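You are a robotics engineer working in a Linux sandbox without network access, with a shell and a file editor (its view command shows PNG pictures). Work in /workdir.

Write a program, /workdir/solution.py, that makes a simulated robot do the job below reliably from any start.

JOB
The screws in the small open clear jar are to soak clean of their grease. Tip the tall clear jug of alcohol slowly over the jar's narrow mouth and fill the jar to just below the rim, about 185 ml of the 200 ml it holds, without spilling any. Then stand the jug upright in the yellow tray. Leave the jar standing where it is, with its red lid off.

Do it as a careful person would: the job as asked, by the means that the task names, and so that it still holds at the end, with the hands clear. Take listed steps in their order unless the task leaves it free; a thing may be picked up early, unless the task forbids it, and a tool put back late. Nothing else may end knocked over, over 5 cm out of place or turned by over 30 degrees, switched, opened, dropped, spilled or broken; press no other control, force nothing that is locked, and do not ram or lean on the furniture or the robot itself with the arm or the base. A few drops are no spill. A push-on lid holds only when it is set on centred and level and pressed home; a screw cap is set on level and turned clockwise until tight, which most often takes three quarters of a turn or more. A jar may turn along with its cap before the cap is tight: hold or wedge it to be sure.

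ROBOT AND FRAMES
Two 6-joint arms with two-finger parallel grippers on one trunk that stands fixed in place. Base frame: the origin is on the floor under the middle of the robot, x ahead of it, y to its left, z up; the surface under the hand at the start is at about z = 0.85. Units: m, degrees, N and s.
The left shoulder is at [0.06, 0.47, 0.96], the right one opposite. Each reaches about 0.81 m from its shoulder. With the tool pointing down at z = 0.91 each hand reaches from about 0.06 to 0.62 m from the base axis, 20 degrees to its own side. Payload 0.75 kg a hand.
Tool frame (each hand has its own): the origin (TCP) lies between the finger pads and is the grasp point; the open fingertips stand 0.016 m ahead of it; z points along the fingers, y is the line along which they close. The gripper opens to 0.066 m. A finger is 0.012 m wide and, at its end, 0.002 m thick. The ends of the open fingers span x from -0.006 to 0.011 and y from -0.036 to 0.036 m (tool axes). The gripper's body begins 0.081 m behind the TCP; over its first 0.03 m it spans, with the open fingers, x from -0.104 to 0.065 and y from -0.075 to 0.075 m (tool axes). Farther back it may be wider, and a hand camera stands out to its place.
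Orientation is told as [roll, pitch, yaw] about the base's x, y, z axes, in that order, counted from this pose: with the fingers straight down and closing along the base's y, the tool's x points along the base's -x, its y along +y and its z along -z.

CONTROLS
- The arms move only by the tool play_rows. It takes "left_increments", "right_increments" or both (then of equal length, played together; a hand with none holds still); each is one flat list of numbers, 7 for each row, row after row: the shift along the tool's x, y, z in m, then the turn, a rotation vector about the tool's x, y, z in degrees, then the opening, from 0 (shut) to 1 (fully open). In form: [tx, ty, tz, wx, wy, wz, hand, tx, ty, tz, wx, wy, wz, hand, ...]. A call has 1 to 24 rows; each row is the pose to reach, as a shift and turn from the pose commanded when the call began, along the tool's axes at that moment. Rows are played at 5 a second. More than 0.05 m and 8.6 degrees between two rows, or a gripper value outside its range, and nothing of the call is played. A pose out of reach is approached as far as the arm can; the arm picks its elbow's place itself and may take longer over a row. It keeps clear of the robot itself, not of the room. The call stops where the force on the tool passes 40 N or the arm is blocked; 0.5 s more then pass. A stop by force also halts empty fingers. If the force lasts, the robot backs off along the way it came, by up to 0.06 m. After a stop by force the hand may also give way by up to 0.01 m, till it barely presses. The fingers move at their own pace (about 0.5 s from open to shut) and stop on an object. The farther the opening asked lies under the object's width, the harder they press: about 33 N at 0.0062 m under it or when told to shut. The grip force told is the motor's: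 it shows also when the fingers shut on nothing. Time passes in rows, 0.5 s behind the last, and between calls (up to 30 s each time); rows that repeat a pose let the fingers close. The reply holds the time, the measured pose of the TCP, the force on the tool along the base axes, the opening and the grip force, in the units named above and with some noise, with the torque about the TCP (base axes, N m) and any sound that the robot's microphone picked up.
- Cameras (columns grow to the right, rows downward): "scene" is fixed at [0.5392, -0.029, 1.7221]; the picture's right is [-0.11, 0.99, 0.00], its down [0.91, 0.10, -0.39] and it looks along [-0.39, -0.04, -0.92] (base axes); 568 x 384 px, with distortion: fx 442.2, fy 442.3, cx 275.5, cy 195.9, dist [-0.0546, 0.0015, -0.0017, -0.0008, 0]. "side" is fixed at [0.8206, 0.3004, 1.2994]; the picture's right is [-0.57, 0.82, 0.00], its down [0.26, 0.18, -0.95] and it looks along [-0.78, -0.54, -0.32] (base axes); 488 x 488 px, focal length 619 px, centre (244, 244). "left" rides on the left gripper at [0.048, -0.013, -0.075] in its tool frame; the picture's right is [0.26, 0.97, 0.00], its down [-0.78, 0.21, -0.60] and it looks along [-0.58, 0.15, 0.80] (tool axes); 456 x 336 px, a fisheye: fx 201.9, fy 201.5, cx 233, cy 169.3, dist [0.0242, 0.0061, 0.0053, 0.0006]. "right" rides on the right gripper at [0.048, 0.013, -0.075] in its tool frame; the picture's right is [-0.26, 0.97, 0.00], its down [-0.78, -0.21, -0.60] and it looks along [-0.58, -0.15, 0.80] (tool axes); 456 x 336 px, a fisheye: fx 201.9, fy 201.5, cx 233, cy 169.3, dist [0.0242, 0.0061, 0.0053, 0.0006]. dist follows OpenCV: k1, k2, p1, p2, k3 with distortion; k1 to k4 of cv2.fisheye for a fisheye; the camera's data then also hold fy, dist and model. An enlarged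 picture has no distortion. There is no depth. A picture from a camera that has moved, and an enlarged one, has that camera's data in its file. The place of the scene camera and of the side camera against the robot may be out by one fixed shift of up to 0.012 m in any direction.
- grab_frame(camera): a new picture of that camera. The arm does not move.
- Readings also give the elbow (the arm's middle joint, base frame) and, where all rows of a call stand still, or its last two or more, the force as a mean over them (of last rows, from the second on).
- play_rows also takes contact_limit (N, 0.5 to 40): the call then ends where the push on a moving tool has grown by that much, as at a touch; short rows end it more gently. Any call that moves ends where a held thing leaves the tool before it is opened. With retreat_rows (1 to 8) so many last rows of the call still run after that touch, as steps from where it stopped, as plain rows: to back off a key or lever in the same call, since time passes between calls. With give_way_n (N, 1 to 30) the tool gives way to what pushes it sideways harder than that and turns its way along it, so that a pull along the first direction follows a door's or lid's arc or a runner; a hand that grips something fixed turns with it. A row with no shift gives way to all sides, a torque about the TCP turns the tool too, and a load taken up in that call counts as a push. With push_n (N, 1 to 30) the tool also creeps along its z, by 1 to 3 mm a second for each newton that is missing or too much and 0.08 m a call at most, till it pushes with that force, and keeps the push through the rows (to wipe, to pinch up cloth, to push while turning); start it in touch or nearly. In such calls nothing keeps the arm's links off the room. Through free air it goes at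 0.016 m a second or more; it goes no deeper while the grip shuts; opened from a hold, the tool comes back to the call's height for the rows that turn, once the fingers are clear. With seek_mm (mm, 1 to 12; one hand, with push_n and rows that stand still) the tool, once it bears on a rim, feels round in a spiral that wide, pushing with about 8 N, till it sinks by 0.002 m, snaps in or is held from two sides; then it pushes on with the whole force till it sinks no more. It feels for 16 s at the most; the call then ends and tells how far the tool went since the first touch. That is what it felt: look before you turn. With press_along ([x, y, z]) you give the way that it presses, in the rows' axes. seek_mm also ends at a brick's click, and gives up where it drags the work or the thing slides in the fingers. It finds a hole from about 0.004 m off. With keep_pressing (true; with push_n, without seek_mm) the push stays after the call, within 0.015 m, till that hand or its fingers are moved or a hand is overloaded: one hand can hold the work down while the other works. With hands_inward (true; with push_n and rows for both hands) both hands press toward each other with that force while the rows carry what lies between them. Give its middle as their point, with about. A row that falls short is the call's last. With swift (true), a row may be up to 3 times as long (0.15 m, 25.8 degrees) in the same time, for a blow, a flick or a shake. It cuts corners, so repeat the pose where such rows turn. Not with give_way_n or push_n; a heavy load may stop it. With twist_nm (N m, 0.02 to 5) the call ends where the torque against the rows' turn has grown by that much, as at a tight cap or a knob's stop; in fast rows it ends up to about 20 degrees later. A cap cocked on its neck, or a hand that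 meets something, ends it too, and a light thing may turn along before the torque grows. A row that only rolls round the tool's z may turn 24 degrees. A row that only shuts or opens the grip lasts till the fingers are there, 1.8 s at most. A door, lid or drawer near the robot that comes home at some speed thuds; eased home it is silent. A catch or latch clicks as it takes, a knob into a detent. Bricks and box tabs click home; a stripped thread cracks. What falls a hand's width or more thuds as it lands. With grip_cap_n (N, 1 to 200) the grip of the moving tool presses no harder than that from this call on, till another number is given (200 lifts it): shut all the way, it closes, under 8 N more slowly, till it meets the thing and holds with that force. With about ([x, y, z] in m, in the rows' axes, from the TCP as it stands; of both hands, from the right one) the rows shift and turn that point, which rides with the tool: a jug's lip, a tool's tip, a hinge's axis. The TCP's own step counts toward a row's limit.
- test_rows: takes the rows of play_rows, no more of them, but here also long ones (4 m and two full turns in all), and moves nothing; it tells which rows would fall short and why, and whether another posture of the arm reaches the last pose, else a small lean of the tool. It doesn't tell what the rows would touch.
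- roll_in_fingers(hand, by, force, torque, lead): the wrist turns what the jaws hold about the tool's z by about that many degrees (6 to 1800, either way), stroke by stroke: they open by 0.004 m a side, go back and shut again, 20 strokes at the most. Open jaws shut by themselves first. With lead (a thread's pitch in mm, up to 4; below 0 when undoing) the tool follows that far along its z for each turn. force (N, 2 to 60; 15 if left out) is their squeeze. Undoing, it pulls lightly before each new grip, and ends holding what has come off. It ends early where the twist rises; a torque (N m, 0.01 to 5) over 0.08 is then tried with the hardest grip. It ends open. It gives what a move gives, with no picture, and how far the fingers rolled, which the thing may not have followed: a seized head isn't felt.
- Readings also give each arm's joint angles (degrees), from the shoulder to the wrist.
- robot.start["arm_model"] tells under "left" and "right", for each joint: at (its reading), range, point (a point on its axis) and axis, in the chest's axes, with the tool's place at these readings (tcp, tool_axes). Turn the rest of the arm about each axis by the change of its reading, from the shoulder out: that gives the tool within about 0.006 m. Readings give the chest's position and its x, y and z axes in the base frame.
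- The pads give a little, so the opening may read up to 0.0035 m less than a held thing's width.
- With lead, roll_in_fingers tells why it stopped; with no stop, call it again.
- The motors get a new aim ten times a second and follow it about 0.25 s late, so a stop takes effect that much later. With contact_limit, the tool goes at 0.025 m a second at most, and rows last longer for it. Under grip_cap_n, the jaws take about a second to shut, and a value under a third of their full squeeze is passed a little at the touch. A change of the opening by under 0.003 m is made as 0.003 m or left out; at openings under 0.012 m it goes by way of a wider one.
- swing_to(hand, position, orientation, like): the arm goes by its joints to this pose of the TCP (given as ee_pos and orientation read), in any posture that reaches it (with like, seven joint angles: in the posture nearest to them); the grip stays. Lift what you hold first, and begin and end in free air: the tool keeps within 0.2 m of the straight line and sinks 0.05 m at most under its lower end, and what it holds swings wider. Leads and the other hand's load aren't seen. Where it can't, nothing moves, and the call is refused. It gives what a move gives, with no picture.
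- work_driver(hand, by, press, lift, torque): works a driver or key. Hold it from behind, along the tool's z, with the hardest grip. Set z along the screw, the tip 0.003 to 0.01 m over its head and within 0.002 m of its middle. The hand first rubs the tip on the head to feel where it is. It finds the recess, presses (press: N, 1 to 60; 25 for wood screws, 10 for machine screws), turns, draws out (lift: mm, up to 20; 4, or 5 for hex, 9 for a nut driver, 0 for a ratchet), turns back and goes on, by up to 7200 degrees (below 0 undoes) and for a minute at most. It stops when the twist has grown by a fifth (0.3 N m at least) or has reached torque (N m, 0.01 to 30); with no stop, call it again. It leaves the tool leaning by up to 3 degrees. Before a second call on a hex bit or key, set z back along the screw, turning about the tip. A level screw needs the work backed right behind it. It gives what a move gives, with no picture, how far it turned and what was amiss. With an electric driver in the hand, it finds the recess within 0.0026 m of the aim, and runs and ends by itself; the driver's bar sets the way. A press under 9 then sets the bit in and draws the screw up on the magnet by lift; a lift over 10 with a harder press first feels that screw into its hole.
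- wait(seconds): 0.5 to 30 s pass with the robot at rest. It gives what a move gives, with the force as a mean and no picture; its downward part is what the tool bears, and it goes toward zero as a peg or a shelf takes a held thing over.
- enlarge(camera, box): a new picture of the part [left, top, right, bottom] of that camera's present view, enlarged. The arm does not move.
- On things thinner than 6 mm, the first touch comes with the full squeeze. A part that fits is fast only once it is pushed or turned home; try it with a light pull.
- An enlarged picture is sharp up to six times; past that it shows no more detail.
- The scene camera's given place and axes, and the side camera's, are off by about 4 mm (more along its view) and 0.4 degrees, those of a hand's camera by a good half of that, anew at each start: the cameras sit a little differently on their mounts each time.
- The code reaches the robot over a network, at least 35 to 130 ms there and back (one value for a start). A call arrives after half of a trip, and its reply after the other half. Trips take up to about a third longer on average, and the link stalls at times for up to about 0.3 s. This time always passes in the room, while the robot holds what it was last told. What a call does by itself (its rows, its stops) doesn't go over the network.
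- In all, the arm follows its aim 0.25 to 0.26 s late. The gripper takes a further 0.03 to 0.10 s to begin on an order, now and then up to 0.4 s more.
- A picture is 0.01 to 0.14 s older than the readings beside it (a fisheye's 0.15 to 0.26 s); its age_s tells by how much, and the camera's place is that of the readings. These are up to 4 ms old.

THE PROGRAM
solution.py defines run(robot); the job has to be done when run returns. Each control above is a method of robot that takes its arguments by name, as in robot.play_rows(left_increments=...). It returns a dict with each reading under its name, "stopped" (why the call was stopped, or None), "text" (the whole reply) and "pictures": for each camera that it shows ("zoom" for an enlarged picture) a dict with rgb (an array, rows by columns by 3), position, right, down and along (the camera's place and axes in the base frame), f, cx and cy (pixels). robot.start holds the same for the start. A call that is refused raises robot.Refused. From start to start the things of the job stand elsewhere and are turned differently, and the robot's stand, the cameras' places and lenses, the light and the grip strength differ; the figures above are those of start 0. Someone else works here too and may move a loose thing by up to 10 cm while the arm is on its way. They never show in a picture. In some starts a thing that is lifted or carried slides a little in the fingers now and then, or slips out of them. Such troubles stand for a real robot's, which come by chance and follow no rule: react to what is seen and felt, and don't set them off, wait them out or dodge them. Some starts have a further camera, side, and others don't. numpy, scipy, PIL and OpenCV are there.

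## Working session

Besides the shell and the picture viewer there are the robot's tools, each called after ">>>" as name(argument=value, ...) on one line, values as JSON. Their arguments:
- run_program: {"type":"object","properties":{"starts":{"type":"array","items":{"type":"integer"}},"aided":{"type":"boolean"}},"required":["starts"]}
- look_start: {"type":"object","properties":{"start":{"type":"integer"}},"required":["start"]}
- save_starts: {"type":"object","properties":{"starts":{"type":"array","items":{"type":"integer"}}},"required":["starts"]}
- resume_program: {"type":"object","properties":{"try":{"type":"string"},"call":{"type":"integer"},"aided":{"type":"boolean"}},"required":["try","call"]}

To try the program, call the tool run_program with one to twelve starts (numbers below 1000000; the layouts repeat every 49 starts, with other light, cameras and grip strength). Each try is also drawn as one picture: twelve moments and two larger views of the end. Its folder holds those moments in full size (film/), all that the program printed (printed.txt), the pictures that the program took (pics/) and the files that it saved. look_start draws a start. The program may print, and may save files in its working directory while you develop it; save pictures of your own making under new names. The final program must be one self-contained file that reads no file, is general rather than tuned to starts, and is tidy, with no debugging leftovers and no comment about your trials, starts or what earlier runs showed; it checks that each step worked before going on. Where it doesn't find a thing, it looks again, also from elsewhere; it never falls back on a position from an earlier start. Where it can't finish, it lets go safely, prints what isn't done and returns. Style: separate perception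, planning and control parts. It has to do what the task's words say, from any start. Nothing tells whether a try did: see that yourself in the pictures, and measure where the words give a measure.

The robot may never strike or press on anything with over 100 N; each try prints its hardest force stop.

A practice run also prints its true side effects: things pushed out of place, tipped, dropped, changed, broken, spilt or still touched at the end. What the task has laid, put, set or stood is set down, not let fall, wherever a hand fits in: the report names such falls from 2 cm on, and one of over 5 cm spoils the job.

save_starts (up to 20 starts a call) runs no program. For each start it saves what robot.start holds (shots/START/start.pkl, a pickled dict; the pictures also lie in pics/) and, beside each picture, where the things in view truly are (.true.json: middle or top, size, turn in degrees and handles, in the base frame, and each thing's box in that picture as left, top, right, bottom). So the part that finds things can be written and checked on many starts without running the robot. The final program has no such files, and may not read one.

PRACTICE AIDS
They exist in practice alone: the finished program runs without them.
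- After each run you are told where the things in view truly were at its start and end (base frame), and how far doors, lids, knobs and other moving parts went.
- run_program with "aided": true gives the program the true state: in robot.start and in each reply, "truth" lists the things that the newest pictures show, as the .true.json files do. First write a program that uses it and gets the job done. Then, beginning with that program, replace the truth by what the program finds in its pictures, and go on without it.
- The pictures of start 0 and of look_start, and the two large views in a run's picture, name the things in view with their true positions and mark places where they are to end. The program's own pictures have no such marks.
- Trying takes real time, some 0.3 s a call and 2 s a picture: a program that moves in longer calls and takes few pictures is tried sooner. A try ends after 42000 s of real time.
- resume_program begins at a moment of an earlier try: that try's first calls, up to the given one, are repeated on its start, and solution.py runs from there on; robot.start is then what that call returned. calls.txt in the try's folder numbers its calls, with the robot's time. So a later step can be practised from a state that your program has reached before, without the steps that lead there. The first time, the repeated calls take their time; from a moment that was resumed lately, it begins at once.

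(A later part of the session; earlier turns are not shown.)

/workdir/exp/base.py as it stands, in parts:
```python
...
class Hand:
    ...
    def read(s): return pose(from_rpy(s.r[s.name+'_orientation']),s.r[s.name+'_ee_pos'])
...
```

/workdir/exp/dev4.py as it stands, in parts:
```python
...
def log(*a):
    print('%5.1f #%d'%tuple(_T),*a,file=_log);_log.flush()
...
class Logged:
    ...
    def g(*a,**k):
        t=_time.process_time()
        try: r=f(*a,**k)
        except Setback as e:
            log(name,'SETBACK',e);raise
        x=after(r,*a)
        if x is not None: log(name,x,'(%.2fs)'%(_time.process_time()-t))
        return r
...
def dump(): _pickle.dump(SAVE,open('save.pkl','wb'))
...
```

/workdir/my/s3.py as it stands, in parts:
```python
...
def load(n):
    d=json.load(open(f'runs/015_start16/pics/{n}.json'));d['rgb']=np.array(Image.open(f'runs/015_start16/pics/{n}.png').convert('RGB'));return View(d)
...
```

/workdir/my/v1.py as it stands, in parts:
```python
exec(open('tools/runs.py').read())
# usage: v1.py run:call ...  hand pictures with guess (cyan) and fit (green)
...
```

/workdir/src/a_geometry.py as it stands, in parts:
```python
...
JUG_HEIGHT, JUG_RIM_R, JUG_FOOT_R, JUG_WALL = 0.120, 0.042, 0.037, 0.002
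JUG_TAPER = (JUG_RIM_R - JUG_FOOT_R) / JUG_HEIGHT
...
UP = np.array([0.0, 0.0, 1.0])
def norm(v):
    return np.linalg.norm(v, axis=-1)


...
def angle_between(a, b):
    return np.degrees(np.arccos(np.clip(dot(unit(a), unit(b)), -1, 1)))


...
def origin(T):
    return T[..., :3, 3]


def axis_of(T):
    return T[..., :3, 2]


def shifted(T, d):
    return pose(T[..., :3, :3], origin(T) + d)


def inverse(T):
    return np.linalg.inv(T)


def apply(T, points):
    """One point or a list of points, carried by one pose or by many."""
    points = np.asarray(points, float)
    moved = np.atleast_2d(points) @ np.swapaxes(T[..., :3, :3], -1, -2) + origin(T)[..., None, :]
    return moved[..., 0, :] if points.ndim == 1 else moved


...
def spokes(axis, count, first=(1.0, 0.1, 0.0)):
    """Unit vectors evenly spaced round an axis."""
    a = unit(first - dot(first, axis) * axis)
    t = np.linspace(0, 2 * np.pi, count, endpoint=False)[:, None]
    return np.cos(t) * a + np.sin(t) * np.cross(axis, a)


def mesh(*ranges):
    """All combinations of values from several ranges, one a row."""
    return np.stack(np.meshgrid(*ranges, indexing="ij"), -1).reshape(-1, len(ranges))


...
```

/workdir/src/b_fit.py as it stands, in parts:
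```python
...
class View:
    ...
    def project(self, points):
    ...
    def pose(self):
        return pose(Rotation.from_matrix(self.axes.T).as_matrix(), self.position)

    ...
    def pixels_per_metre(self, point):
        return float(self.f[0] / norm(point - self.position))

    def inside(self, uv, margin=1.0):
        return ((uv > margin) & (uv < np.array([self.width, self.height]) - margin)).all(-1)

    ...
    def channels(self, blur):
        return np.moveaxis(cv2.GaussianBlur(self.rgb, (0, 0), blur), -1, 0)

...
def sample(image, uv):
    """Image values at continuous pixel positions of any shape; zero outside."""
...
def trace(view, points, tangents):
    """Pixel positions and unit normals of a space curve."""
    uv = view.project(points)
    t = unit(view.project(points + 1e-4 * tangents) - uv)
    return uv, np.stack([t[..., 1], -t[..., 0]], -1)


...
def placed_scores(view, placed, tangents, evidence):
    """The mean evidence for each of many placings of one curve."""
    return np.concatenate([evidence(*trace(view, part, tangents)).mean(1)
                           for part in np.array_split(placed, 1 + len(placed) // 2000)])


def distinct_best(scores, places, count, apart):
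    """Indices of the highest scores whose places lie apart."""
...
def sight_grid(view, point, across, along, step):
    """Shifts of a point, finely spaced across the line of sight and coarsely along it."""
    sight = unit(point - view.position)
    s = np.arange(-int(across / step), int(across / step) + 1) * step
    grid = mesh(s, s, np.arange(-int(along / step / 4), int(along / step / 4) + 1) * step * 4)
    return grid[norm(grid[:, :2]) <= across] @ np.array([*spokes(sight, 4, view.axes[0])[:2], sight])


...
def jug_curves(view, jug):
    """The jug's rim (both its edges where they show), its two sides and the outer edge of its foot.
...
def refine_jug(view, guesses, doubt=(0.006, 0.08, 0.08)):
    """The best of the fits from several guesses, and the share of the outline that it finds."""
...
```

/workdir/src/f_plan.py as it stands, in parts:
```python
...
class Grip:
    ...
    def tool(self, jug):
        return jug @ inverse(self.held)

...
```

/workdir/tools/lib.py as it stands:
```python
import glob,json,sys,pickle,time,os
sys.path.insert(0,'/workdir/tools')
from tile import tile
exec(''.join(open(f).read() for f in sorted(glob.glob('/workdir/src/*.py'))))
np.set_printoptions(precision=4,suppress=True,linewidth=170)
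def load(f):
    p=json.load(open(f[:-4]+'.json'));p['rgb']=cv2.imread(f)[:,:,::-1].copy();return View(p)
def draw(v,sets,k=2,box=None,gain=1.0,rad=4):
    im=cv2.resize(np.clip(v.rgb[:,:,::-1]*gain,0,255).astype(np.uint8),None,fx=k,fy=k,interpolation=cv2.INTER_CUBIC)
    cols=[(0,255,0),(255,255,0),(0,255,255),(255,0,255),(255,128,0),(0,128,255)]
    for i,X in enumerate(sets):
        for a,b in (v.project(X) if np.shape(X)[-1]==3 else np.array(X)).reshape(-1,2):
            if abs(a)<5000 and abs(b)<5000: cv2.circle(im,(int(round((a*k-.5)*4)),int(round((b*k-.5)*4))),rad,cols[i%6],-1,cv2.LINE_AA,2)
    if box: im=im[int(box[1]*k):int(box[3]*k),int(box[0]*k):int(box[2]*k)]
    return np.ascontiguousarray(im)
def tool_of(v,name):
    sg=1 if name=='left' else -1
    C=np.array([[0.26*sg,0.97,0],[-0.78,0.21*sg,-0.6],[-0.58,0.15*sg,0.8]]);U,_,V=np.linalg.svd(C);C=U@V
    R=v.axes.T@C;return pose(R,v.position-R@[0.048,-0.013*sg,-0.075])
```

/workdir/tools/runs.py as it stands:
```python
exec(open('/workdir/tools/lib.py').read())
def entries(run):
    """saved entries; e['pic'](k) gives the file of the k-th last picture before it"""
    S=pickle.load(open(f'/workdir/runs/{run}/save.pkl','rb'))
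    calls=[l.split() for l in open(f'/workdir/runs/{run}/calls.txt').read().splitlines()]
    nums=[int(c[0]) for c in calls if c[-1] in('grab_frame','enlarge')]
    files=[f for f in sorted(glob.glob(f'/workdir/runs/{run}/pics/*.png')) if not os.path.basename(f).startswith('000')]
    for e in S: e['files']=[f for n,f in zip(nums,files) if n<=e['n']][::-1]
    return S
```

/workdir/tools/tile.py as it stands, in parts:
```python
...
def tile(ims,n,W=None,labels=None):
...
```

```bash
cd /workdir; ls runs | cut -c1-3 | uniq -c | tr '\n' ' '; cat > my/d1.py <<'P'
exec(open('tools/runs.py').read())
# dataset of standing sightings and tracks
ST=[];TR=[]
for run in sorted(os.listdir('runs')):
    if run[:3] not in('012','013','014','015','016','017') or not os.path.exists(f'runs/{run}/save.pkl'): continue
    E=entries(run);k=0;prev=None;lastplay=None;plays=[]
    for i,e in enumerate(E):
        if e['kind']=='play': lastplay=e
        if e['kind']=='wet' or (e['kind']=='fit_jug' and e['files'] and 'scene' in e['files'][0]): k=0;prev=None
        if not e['files']: continue
        f=e['files'][0];hand=f.split('_')[-1][:-4]
        if e['kind']=='fit_jug' and hand in('left','right') and angle_between(axis_of(e['guess']),UP)<10 and lastplay is not None and lastplay['gap']>0.03:
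            nx=[x for x in E[i+1:i+4] if x['kind']=='fit_jug' and x['n']==e['n']];pv=[x for x in E[max(i-3,0):i] if x['kind']=='fit_jug' and x['n']==e['n']]
            if nx or pv: continue
            ST.append(dict(id=f"{run.replace('start','')}:{e['n']}",file=f,hand=hand,k=k,guess=e['guess'],fit=e['fit'],q=e['q']));k+=1
            prev=('stand',e['fit'],f)
        if e['kind']=='track' and hand in('left','right') and prev is not None:
            held=inverse(e['tool'])@e['jug']
            TR.append(dict(id=f"{run.replace('start','')}:{e['n']}",file=f,hand=hand,tool=e['tool'],jug=e['jug'],held=held,prev=prev,gap=lastplay['gap']))
            prev=('held',held,f)
pickle.dump((ST,TR),open('my/d1.pkl','wb'));print(len(ST),len(TR))
for k in (0,1,2):
    S=[s for s in ST if min(s['k'],2)==k]
    X=np.array([[*(origin(s['fit'])-origin(s['guess']))*1e3,angle_between(axis_of(s['fit']),axis_of(s['guess'])),s['q']*100] for s in S])
    print(k,len(S));print(np.round(np.percentile(X,[0,1,5,50,95,99,100],axis=0),1))
    for s,x in zip(S,X):
        if abs(x[2])>(14,8,4)[k] or x[4]<50 or norm(x[:2])>(28,10,6)[k]: print('  ',s['id'],np.round(x,1))
P
timeout 550 python my/d1.py
```

```text
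      1 003       1 004       1 005       2 006       6 007       4 008       8 009      12 010      12 011      12 012       1 013       1 014      12 015      12 016      12 017 403 1276
0 108
[[-16.2 -35.7 -60.    0.4  34.3]
 [-15.9 -35.6 -14.3   0.6  40.5]
 [-14.4 -28.5  -6.6   0.9  49.1]
 [  0.2  -4.4   2.8   3.4  65.5]
 [ 12.2  13.4  13.5   6.9  74. ]
 [ 39.6  16.1  23.    8.4  76.7]
 [ 47.5  17.6  23.9   9.3  76.9]]
   012_38:9 [ 13.1 -35.7  -7.    3.5  65.1]
   012_38:49 [ 10.9 -34.6  -5.8   4.4  64.5]
   015_28:43 [ -5.9 -22.7  23.9   6.6  70. ]
   015_28:71 [47.5 -8.9 -9.3  4.1 40.2]
   015_28:81 [-11.9 -26.5  22.2   6.9  62.8]
   015_28:271 [ -4.2 -29.2   6.9   6.8  70.5]
   015_38:84 [  1.  -17.8  -4.    4.1  49.7]
   016_17:83 [ 9.  -3.   4.1  6.6 49. ]
   016_34:89 [ 41.3 -33.3  -9.5   9.3  54.4]
   016_34:296 [  9.8 -16.6   6.4   4.   48.4]
   016_34:380 [  4.1 -12.8  18.1   7.9  47.9]
   016_34:469 [  9.4 -18.9  14.7   4.4  43.9]
   017_17:63 [ -6.7  14.1 -14.6   3.4  51.4]
   017_28:44 [ -5.5 -22.3  23.1   6.5  72.2]
   017_28:84 [ -1.1 -29.9   2.7   3.8  64.9]
   017_35:86 [  4.4  -7.5 -60.    8.5  51.6]
   017_35:105 [ -1.4 -35.7   6.2   5.4  34.3]
   017_35:120 [ 6.9 -3.8  2.9  1.2 49.5]
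1 104
[[-18.3  -8.7 -16.6   0.   26.3]
 [ -7.2  -6.3  -9.1   0.1  47.1]
 [ -4.8  -3.9  -4.4   0.2  60.4]
 [  1.4   0.6  -1.2   0.5  65.7]
 [  5.2   5.4   1.5   1.6  70.4]
 [  7.1   7.6   2.6   5.2  71.8]
 [ 11.   10.    4.5   5.6  73.2]]
   015_28:45 [ 7.1  7.6 -5.6  0.7 67.5]
   015_28:83 [11.   6.3 -5.7  1.5 66. ]
   016_34:91 [-18.3  10.    0.2   1.3  26.3]
   016_34:382 [ 5.  -4.1 -9.2  3.7 65.8]
   017_17:65 [  2.9  -8.7 -16.6   5.6  46.8]
2 191
[[-7.1 -8.8 -6.4  0.  28.2]
 [-7.  -5.  -2.9  0.  46.3]
 [-4.  -2.6 -2.3  0.  49.8]
 [-0.2  0.2 -0.3  0.2 60.6]
 [ 2.9  4.6  1.8  0.7 65.2]
 [ 4.5  8.6  3.   1.  66.4]
 [ 4.7  9.   6.   1.1 67.8]]
   012_38:13 [ 4.1  0.9  2.2  0.6 47.5]
   012_38:15 [-0.   0.4  0.1  0.1 46.8]
   012_38:53 [ 4.5  0.7  1.4  0.5 47.9]
   012_38:55 [ 2.6  0.7  6.   0.8 45.9]
   012_38:57 [-3.1 -0.9 -6.4  1.1 46.3]
   015_28:47 [ 1.7  7.1 -2.4  0.5 55.1]
   015_28:85 [ 2.9  8.6  0.1  1.  56.2]
   015_28:125 [-2.   8.7 -2.3  0.8 58.8]
   015_28:275 [-1.2  8.5 -1.9  0.7 57.8]
   016_17:14 [-7.  -1.4 -1.2  0.1 48.9]
   016_17:87 [-6.9 -0.1 -2.8  0.1 60. ]
   017_17:14 [-6.8 -1.1  0.2  0.1 50.4]
   017_17:40 [-6.9 -1.1 -0.5  1.1 47.5]
   017_17:42 [-1.1 -0.3  0.9  0.5 49.5]
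   017_17:44 [-0.3 -0.2  2.1  0.1 47.2]
   017_17:67 [-3.3 -8.8 -3.7  0.5 28.2]
   017_17:81 [-6.7  0.3 -1.6  0.2 67.8]
   017_17:126 [-7.  -0.4 -2.4  0.6 62.2]
   017_17:162 [-7.1 -0.4 -2.3  0.6 61.1]
   017_28:48 [ 1.3  8.4 -2.2  0.7 52.5]
   017_28:88 [ 0.6  9.   0.7  1.  59.7]
   017_6:13 [ 2.1 -5.7 -0.9  0.4 66.4]
```

```bash
cd /workdir; cat > my/v2.py <<'P'
exec(open('tools/runs.py').read())
ST,TR=pickle.load(open('my/d1.pkl','rb'));D={s['id']:s for s in ST}
ims=[];labs=[]
for a in sys.argv[1:]:
    e=D[a];v=load(e['file']);g=170/np.percentile(v.rgb,85)
    ims.append(draw(v,[jug_curves(v,e['fit'])[0],jug_curves(v,e['guess'])[0][::2]],2,gain=g,box=(90,20,400,300)));labs.append(a+' q%.2f k%d'%(e['q'],e['k']))
cv2.imwrite('my/a.png',tile(ims,4,420,labs))
P
python my/v2.py 015_28:71 015_38:84 016_17:83 016_34:89 016_34:91 016_34:296 016_34:380 016_34:469 017_17:63 017_17:65 017_17:67 017_28:44
```

```text
(no output)
```

View /workdir/my/a.png

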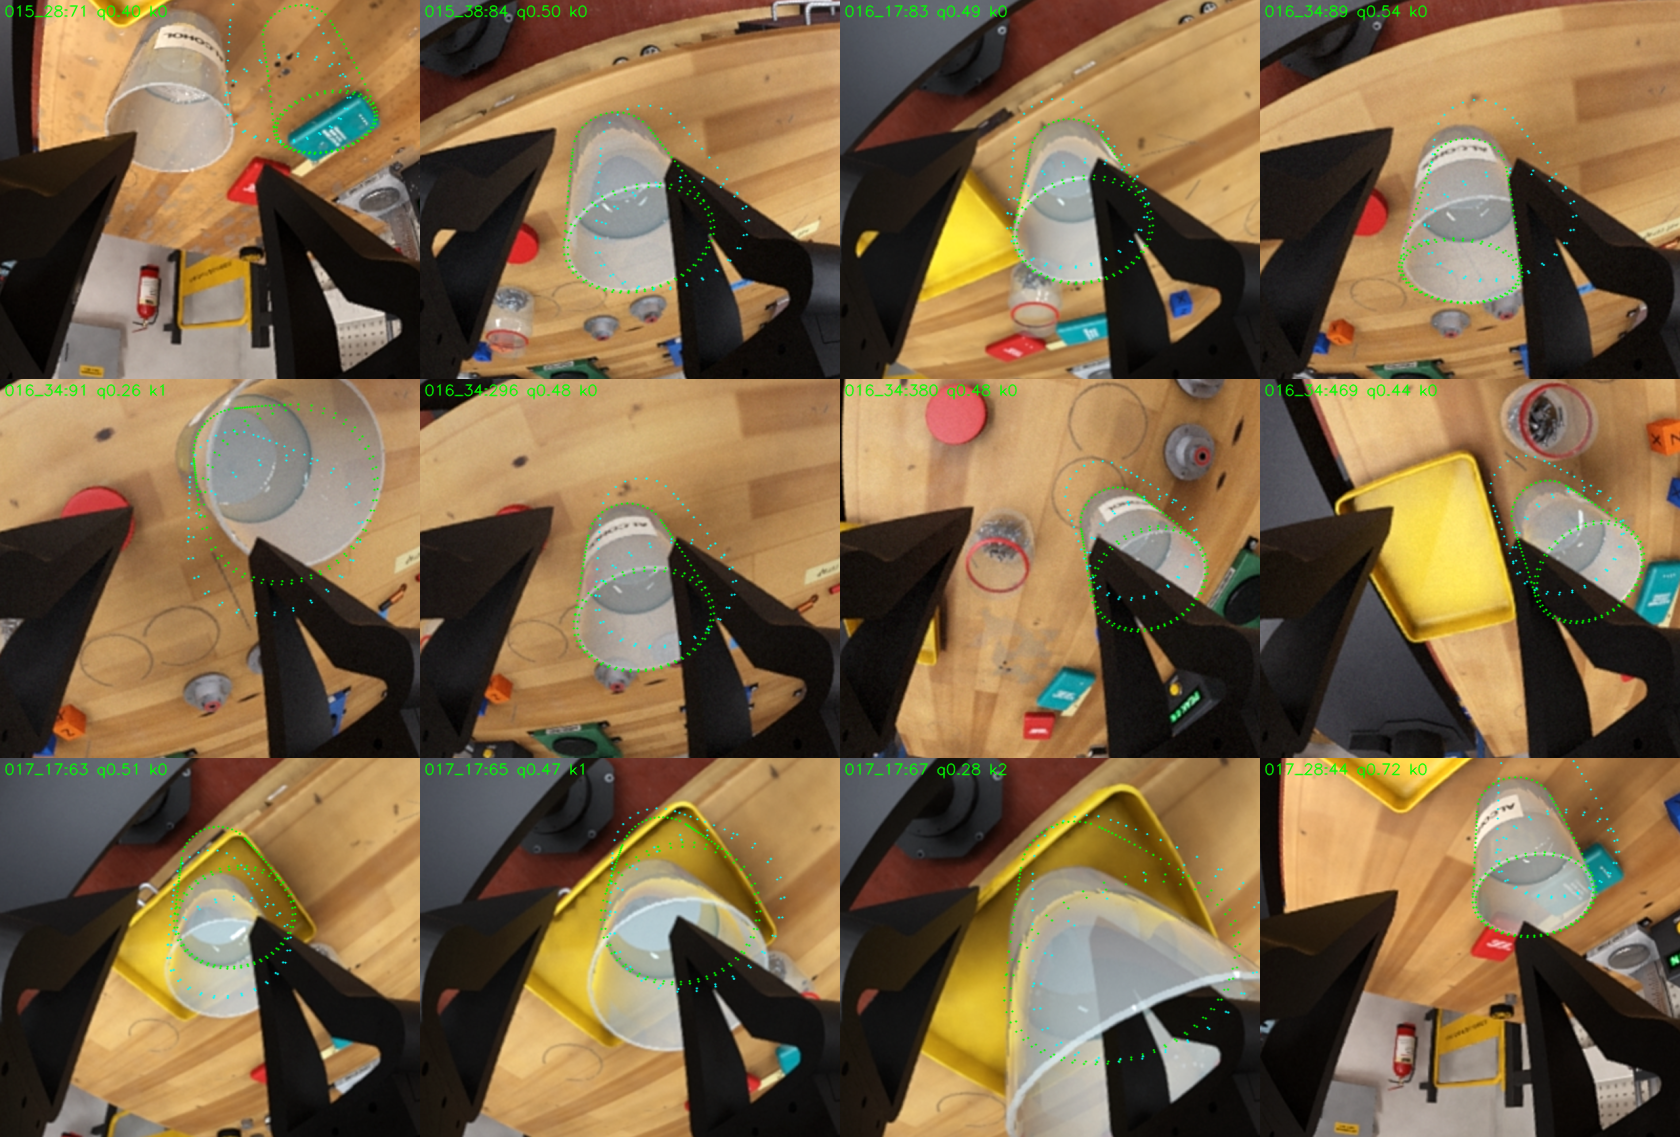

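```bash
cd /workdir; cat > my/ev1.py <<'P'
exec(open('tools/runs.py').read())
ST,TR=pickle.load(open('my/d1.pkl','rb'))
old_evidence=jug_evidence
def make(sign,neutral):
  def jug_evidence(view, blur=0.7):
    image = np.log(cv2.GaussianBlur(view.rgb, (0, 0), blur) + 20)
    tint = image - 0.6 * image.mean(-1, keepdims=True)
    lit = view.lit()
    def step(uv, way):
        return sample(tint, uv + blur * way) - sample(tint, uv - blur * way)
    def evidence(uv, normals):
        across=step(uv, normals)
        edge = np.maximum(norm(across) - norm(step(uv, normals[..., ::-1] * [1, -1])), 0)
        if sign: edge=edge*np.clip(0.5-sign*across[...,2]/(norm(across)+1e-6),0,1)
        seen=sample(lit, uv - 1.5 * normals) * view.inside(uv, 2)
        return edge / (edge + 0.04) * seen+neutral*(1-seen)
    return evidence
  return jug_evidence
def candidates(view,guess,across,along,lean,n=10):
    step=max(0.0015,across/16);shifts=sight_grid(view,origin(guess),across,along,step)
    coarse=jug_evidence(view,max(0.7,0.5*step*view.pixels_per_metre(origin(guess))))
    p,t=jug_curves(view,guess);sc=placed_scores(view,p[::2]+shifts[:,None],t[::2],coarse)
    return [refine_jug(view,[shifted(guess,shifts[i])],(along,lean,lean)) for i in distinct_best(sc,shifts,n,0.012)]
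if __name__=='__main__':
  S=[s for s in ST if s['k']==0];S=[s for i,s in enumerate(S) if s['q']<0.56 or i%4==0]
  for sign,neutral in eval(sys.argv[1]):
    jug_evidence=make(sign,neutral);M=[]
    for s in S:
        if s['id'] in('015_28:71','017_35:105'): continue
        v=load(s['file']);true=s['fit']
        if s['id'] in('016_34:89','017_17:63','017_35:86'): true=refine_jug(v,[shifted(s['guess'],d) for d in mesh([-.01,0,.01],[-.02,-.01,0],[0,.01])],(0.006,.08,.08))[0]
        tq=refine_jug(v,[true])[1]
        C=candidates(v,s['guess'],0.04,0.04,0.1)
        fq=max([q for j,q in C if norm(origin(j)-origin(true))>0.012]+[0]);found=any(norm(origin(j)-origin(true))<0.006 for j,q in C[:3])
        M.append((tq,fq,tq-fq,found))
        if tq-fq<0.08 or not found: print('   ',s['id'],'%.2f %.2f'%(tq,fq),found,np.round((origin(true)-origin(s['guess']))*1e3))
    print(sign,neutral,len(M));print(np.round(np.percentile(np.array(M,float),[0,5,50,95,100],axis=0).T,2),flush=True)
P
(timeout 570 python my/ev1.py "[(0,0),(1.5,0)]" > my/o0.txt 2>&1 & timeout 570 python my/ev1.py "[(1.5,0.3),(0,0.3)]" > my/o1.txt 2>&1; wait); cat my/o0.txt my/o1.txt
```

```text
    012_38:124 0.55 0.52 True [ -1. -18.  -4.]
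    012_7:59 0.53 0.50 True [ 1. -2.  2.]
    012_7:94 0.51 0.50 True [ 1. -1.  2.]
    015_38:84 0.50 0.50 True [  1. -18.  -4.]
    016_17:83 0.49 0.38 False [ 9. -3.  4.]
    016_23:94 0.53 0.55 True [  0. -22.   1.]
    016_29:9 0.72 0.65 True [-14.  -4.  -0.]
    016_34:89 0.51 0.55 True [  8. -16.   7.]
    016_34:99 0.51 0.49 True [  7. -16.   8.]
    016_34:296 0.48 0.42 True [ 10. -17.   6.]
    016_34:380 0.48 0.48 True [  4. -13.  18.]
    016_34:469 0.44 0.45 False [  9. -19.  15.]
    017_17:63 0.59 0.54 True [ 3. -5. 12.]
    017_34:79 0.50 0.48 True [  9. -17.   6.]
    017_35:86 0.51 0.48 True [ 2. -6.  2.]
    017_35:120 0.49 0.46 True [ 7. -4.  3.]
0 0 41
[[ 0.44  0.48  0.64  0.74  0.77]
 [ 0.38  0.41  0.5   0.58  0.65]
 [-0.04 -0.01  0.11  0.23  0.28]
 [ 0.    1.    1.    1.    1.  ]]
    012_38:124 0.47 0.41 True [ -1. -18.  -4.]
    012_7:59 0.44 0.40 True [ 1. -2.  2.]
    012_7:94 0.42 0.39 True [ 1. -1.  2.]
    016_17:83 0.44 0.28 False [ 9. -3.  4.]
    016_23:94 0.45 0.41 True [  0. -22.   1.]
    016_34:89 0.44 0.36 True [  9. -16.   5.]
    016_34:296 0.43 0.36 True [ 10. -17.   6.]
    016_34:380 0.38 0.40 True [  4. -13.  18.]
    016_34:469 0.36 0.33 True [  9. -19.  15.]
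    017_35:120 0.41 0.33 True [ 7. -4.  3.]
1.5 0 41
[[ 0.36  0.41  0.57  0.66  0.69]
 [ 0.28  0.3   0.4   0.48  0.53]
 [-0.01  0.03  0.15  0.23  0.25]
 [ 0.    1.    1.    1.    1.  ]]
    012_7:94 0.51 0.44 True [ 1. -1.  2.]
    016_17:47 0.53 0.38 False [6. 1. 6.]
    016_17:83 0.53 0.41 False [ 9. -3.  4.]
    016_34:380 0.46 0.47 False [  4. -13.  18.]
    016_34:469 0.48 0.41 False [  9. -19.  15.]
1.5 0.3 41
[[ 0.46  0.49  0.6   0.67  0.7 ]
 [ 0.36  0.38  0.44  0.5   0.53]
 [-0.01  0.07  0.15  0.25  0.32]
 [ 0.    0.    1.    1.    1.  ]]
    012_7:59 0.59 0.54 True [ 1. -2.  2.]
    012_7:94 0.58 0.53 True [ 1. -1.  2.]
    015_38:84 0.58 0.51 True [  1. -18.  -4.]
    016_23:94 0.60 0.56 True [  0. -22.   1.]
    016_34:89 0.59 0.52 True [  8. -17.   6.]
    016_34:99 0.59 0.52 True [  7. -16.   8.]
    016_34:380 0.57 0.54 False [  4. -13.  18.]
    016_34:469 0.56 0.51 True [  9. -19.  15.]
    017_35:86 0.59 0.51 True [ 2. -6.  2.]
    017_35:120 0.57 0.50 True [ 7. -4.  3.]
0 0.3 41
[[0.56 0.57 0.67 0.74 0.77]
 [0.44 0.45 0.53 0.59 0.65]
 [0.03 0.04 0.12 0.24 0.28]
 [0.   1.   1.   1.   1.  ]]
```

```bash
cd /workdir; cat > my/ev2.py <<'P'
__name__='x';exec(open('my/ev1.py').read())
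def rim_score(view,jug,mode=0):
    blue=np.log(view.channels(0.6)[2]+20);lit=view.lit()
    s=spokes(axis_of(jug),72);P=origin(jug)+(JUG_RIM_R-JUG_WALL/2)*s
    uv,n=trace(view,P,np.cross(s,axis_of(jug)))
    half=(0.0015*view.f[0]/norm(P-view.position)+1.3)[:,None]
    best=0
    for o in (-0.7,0,0.7):
        c=uv+o*n
        r=sample(blue,c)-np.maximum(sample(blue,c+half*n),sample(blue,c-half*n))
        best=np.maximum(best,r)
    w=sample(lit,uv)*view.inside(uv,3)
    e=best/(best+0.03)
    return (e*w).sum()/(w.sum()+8)
S=[s for s in ST if s['k']==0];S=[s for i,s in enumerate(S) if s['q']<0.56 or i%4==0]
part=int(sys.argv[1]);M=[]
if part==0:
  for s in S:
    if s['id'] in('015_28:71','017_35:105'): continue
    v=load(s['file']);true=s['fit']
    if s['id'] in('016_34:89','017_17:63','017_35:86'): true=refine_jug(v,[shifted(s['guess'],d) for d in mesh([-.01,0,.01],[-.02,-.01,0],[0,.01])],(0.006,.08,.08))[0]
    tq=rim_score(v,true);C=candidates(v,s['guess'],0.04,0.04,0.1,14)
    fq=max([rim_score(v,j) for j,q in C if norm(origin(j)-origin(true))>0.012]+[0]);M.append((tq,fq,tq-fq))
    if tq-fq<0.15: print('   ',s['id'],'%.2f %.2f'%(tq,fq))
  print(np.round(np.percentile(np.array(M,float),[0,5,50,95,100],axis=0).T,2))
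else:
  for name,L in (('k1',[(s['id'],s['file'],s['fit']) for s in ST if s['k']==1]),('k2',[(s['id'],s['file'],s['fit']) for s in ST if s['k']>1]),('held',[(s['id'],s['file'],s['jug']) for s in TR])):
    R=np.array([rim_score(load(f),j) for i,f,j in L]);print(name,len(R),np.round(np.percentile(R,[0,1,5,25,50,95,100]),2))
    print('  ',[(L[i][0],round(R[i],2)) for i in np.argsort(R)[:40 if name=='held' else 8]])
P
(timeout 570 python my/ev2.py 0 > my/o0.txt 2>&1 & timeout 570 python my/ev2.py 1 > my/o1.txt 2>&1; wait); cat my/o0.txt my/o1.txt | sed 's/np.float64//g'
```

```text
    012_38:49 0.37 0.23
    012_38:124 0.31 0.18
    012_7:59 0.39 0.34
    012_7:94 0.33 0.37
    015_11:84 0.50 0.41
    015_28:81 0.47 0.43
    015_37:9 0.47 0.48
    016_17:10 0.39 0.24
    016_23:94 0.38 0.31
    016_29:9 0.60 0.50
    016_34:99 0.41 0.42
    016_34:296 0.40 0.36
    016_34:380 0.10 0.24
    016_34:469 0.26 0.24
    016_8:49 0.46 0.44
    017_17:63 0.27 0.17
    017_29:9 0.55 0.47
    017_34:79 0.37 0.32
    017_35:86 0.36 0.37
    017_35:120 0.28 0.20
[[ 0.1   0.27  0.45  0.56  0.6 ]
 [ 0.15  0.16  0.29  0.47  0.5 ]
 [-0.14 -0.01  0.15  0.31  0.41]]
k1 104 [0.05 0.11 0.43 0.52 0.56 0.65 0.69]
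   [('017_17:65', np.float32(0.05)), ('016_34:91', np.float32(0.1)), ('012_38:51', np.float32(0.42)), ('015_16:91', np.float32(0.43)), ('016_23:52', np.float32(0.43)), ('012_38:11', np.float32(0.43)), ('017_36:46', np.float32(0.44)), ('016_23:96', np.float32(0.46))]
k2 191 [0.02 0.21 0.45 0.61 0.67 0.74 0.77]
   [('012_38:55', np.float32(0.02)), ('017_17:67', np.float32(0.05)), ('012_38:53', np.float32(0.22)), ('012_38:15', np.float32(0.23)), ('012_38:13', np.float32(0.23)), ('017_17:42', np.float32(0.35)), ('017_17:44', np.float32(0.38)), ('012_7:16', np.float32(0.39))]
held 1276 [0.06 0.11 0.24 0.54 0.66 0.74 0.8 ]
   [('017_36:51', np.float32(0.06)), ('017_36:56', np.float32(0.06)), ('017_36:92', np.float32(0.07)), ('017_36:58', np.float32(0.08)), ('017_36:52', np.float32(0.08)), ('017_36:76', np.float32(0.08)), ('017_36:98', np.float32(0.08)), ('012_38:97', np.float32(0.09)), ('017_36:74', np.float32(0.1)), ('017_36:94', np.float32(0.1)), ('017_36:54', np.float32(0.1)), ('017_36:62', np.float32(0.11)), ('017_36:78', np.float32(0.11)), ('017_36:96', np.float32(0.11)), ('017_36:80', np.float32(0.12)), ('017_29:57', np.float32(0.12)), ('017_36:60', np.float32(0.12)), ('012_1:58', np.float32(0.13)), ('015_16:56', np.float32(0.13)), ('015_25:50', np.float32(0.16)), ('015_25:57', np.float32(0.17)), ('012_1:51', np.float32(0.17)), ('015_16:49', np.float32(0.17)), ('017_33:61', np.float32(0.17)), ('015_30:56', np.float32(0.17)), ('012_0:60', np.float32(0.18)), ('016_29:63', np.float32(0.18)), ('017_24:61', np.float32(0.18)), ('015_25:34', np.float32(0.18)), ('012_0:53', np.float32(0.18)), ('016_33:58', np.float32(0.18)), ('016_33:55', np.float32(0.19)), ('016_33:41', np.float32(0.19)), ('016_33:53', np.float32(0.19)), ('012_27:60', np.float32(0.2)), ('015_1:58', np.float32(0.2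)), ('012_25:51', np.float32(0.2)), ('015_25:33', np.float32(0.2)), ('015_25:38', np.float32(0.2)), ('015_25:42', np.float32(0.2))]
```

```bash
cd /workdir; cat > my/ev3.py <<'P'
exec(open('tools/runs.py').read())
ST,TR=pickle.load(open('my/d1.pkl','rb'))
R=[]
for s in ST:
    if s['k']==0:
        v=load(s['file']);T=tool_of(v,s['hand']);p=apply(inverse(T),origin(s['fit']))*[1e3,1e3 if s['hand']=='left' else -1e3,1e3]
        nx=[t for t in ST if t['k']==1 and t['id'].split(':')[0]==s['id'].split(':')[0] and 0<int(t['id'].split(':')[1])-int(s['id'].split(':')[1])<4]
        R.append((*p,s['q']*100,*(v.project(origin(s['fit']))),norm(origin(nx[0]['fit'])-origin(s['fit']))*1e3 if nx else -1))
R=np.array(R);R=R[np.argsort(R[:,3])];print(np.round(R[::3]))
# held: pinch radius / depth
X=[]
for t in TR:
    p=origin(inverse(t['held']));depth=-p[2];X.append((depth*1e3,(norm(p[:2])-(JUG_RIM_R-JUG_WALL/2-JUG_TAPER*depth))*1e3,angle_between(axis_of(t['held']),np.array([0,0,-1.])),np.degrees(np.arcsin(t['held'][1,2]))*(1 if t['hand']=='left' else -1),t['gap']*1e3))
X=np.array(X);ok=np.array([not t['id'].startswith('017_36') for t in TR]);print(np.round(np.percentile(X[ok],[0,1,5,50,95,99,100],axis=0),1))
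# first track after pinch vs before
Y=[]
for t in TR:
    if t['prev'][0]=='stand':
        a,b=t['prev'][1],t['jug'];tool=t['tool'];sg=np.array([1,1 if t['hand']=='left' else -1,1])
        d=(origin(b)-origin(a))@tool[:3,:3]*sg*1e3;w=np.degrees(np.cross(axis_of(a),axis_of(b)))@tool[:3,:3]*sg*sg[1]
        Y.append((*d,*w))
        if norm(d)>9 or norm(w)>3.5: print(t['id'],np.round(d,1),np.round(w,1))
print(np.round(np.percentile(Y,[0,5,50,95,100],axis=0),1))
P
python my/ev3.py
```

```text
[[-55.   9.  37.  34. 226. 191.  -1.]
 [-33.  90.  61.  48. 320. 172.  11.]
 [-56.  35.  37.  49. 258. 199.   5.]
 [-42.  37.  27.  51. 268. 196.   6.]
 [-48.  30.  25.  52. 257. 202.   4.]
 [-63.  35.  57.  53. 253. 189.   3.]
 [-53.  36.  57.  56. 208. 180.   4.]
 [-43.  46.  48.  58. 191. 180.   3.]
 [-40.  46.  37.  59. 279. 187.   3.]
 [ -2.  85.  78.  59. 140. 133.   1.]
 [-52.  48.  62.  60. 195. 179.   3.]
 [-11.  59.  66.  60. 166. 140.   1.]
 [-43.  54.  51.  62. 183. 179.   5.]
 [-67.  31.  77.  62. 247. 177.   5.]
 [-21.  34.  42.  62. 194. 160.   2.]
 [-48.  21.  62.  63. 223. 169.   3.]
 [-47.  25.  59.  64. 217. 171.   2.]
 [-53.   9.  22.  65. 227. 205.   5.]
 [  1.  63.  97.  66. 167. 115.   5.]
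 [-44.  37.  67.  66. 262. 166.   5.]
 [  9.  86.  82.  66. 136. 121.   1.]
 [-31.  31.  62.  67. 205. 154.   4.]
 [-32.  31.  62.  67. 205. 156.   4.]
 [-28.  40.  92.  68. 199. 137.   3.]
 [-20.  61.  93.  68. 175. 135.   3.]
 [ 34.  52.  92.  69. 304.  80.   3.]
 [-17.  33.  72.  69. 199. 135.   4.]
 [-13.  57.  88.  70. 291. 130.  12.]
 [-25.  25.  71.  70. 211. 142.   3.]
 [-55.  18.  63.  71. 237. 174.  10.]
 [  3.  63.  98.  71. 301. 112.   7.]
 [ -4.  36.  79.  72. 191. 119.   3.]
 [ -9.  58.  89.  72. 293. 126.  10.]
 [  2.  61.  99.  73. 297. 112.   7.]
 [ 10.  72.  98.  74. 312. 108.   6.]
 [ -0.  31.  74.  76. 195. 115.   2.]]
[[-8.7 -6.   0.3 -4.5  1.9]
 [-3.6 -5.6  0.5 -3.7  1.9]
 [10.6 -5.   0.8 -1.1  2.4]
 [26.7 -1.8  4.2  1.2  3.2]
 [34.5  1.7 25.3  2.4  6.2]
 [35.2  3.1 29.9  3.9  7.4]
 [36.4 11.1 47.6 13.7 66. ]]
012_14:18 [-5.1 -7.2 -1.2] [-6.1 -1.1  2.2]
012_38:18 [-2.2  2.5 14.5] [ 4.4  9.3 -2.9]
012_38:60 [-8.2 -3.5  2.8] [-3.  -2.2  2.1]
015_1:18 [-7.7 -7.7 -0.7] [-6.  -3.7  2.1]
015_14:18 [-5.9 -5.3 -1. ] [-4.4 -2.9  1.5]
015_21:18 [-4.7 -7.8 -1.8] [-5.6 -3.7  1.9]
015_24:18 [-1.8 -9.4 -1.9] [-3.8 -0.2  1.4]
016_22:55 [-4.4 -4.6 -2.1] [-3.5  0.7  0. ]
016_22:265 [-5.5 -8.9 -2.3] [-4.8 -1.2  1.7]
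017_22:174 [-6.3 -5.3 -1.4] [-3.3 -1.5  0.5]
017_3:127 [-5.7 -3.1 -1. ] [-2.9 -3.7  0.9]
017_34:50 [-1.7 -9.3 -1.7] [-6.  -0.6  2.6]
017_36:51 [ 5.1 -0.9 44.7] [-10.6  -5.5   3.7]
[[ -8.2  -9.4  -6.1 -10.6  -5.5  -2.9]
 [ -6.3  -7.5  -2.5  -4.8  -2.2  -0. ]
 [ -2.1  -3.   -0.6  -1.7  -0.2   0.1]
 [  1.9   1.5   1.   -0.2   1.    1.9]
 [  5.1   3.6  44.7   4.4   9.3   3.7]]
```

```bash
cd /workdir; cat > my/ev4.py <<'P'
__name__='x';exec(open('my/ev1.py').read())
D={t['id']:t for t in TR}
ims=[];labs=[]
rng=np.random.default_rng(0)
for a in sys.argv[1:]:
    t=D[a];v=load(t['file']);g=t['prev'][1] if t['prev'][0]=='stand' else t['tool']@t['prev'][1];tool=t['tool']
    G=[pose(Rotation.from_rotvec(rng.uniform(-8,8,3),degrees=True).as_matrix()@g[:3,:3],origin(g)+rng.uniform(-.014,.014,3)) for _ in range(150)]
    j,q=refine_jug(v,G)
    h=inverse(tool)@j;h0=inverse(tool)@g
    print(a,'q %.2f'%q,np.round(origin(h)*1e3,1),np.round(axis_of(h),3),'before',np.round(origin(h0)*1e3,1),np.round(axis_of(h0),3),'tcp in jug',np.round(origin(inverse(h))*1e3,1),'rec',np.round(origin(t['held'])*1e3,1))
    ims.append(draw(v,[jug_curves(v,j)[0],jug_curves(v,g)[0][::2]],2,gain=170/np.percentile(v.rgb,85)));labs.append(a)
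cv2.imwrite('my/a.png',tile(ims,2,760,labs))
P
python my/ev4.py 017_36:51 017_36:60 012_38:18 017_34:50
```

```text
017_36:51 q 0.55 [ -9.7  35.9 -29.3] [-0.32  -0.059 -0.946] before [ -0.4  39.7 -29. ] [-0.346  0.033 -0.938] tcp in jug [-37.7   0.1 -28.7] rec [ 4.7 38.7 15.7]
017_36:60 q 0.41 [15.3 22.4 23.8] [-0.151 -0.27  -0.951] before [10.  38.4 31.6] [-0.219 -0.147 -0.965] tcp in jug [-14. -12.  31.] rec [10.3 38.  32.1]
012_38:18 q 0.49 [ -6.9 -43.8  -5.7] [-0.727 -0.132 -0.674] before [ -3.7 -40.9 -21.4] [-0.612 -0.039 -0.79 ] tcp in jug [-42.    4.4 -14.6] rec [ -5.9 -43.3  -6.9]
017_34:50 q 0.54 [ -4.6  33.6 -28.5] [-0.385 -0.076 -0.92 ] before [ -2.9  42.9 -26.8] [-0.396  0.038 -0.918] tcp in jug [-34.5 -11.3 -25.5] rec [ -4.6  33.6 -28.5]
```

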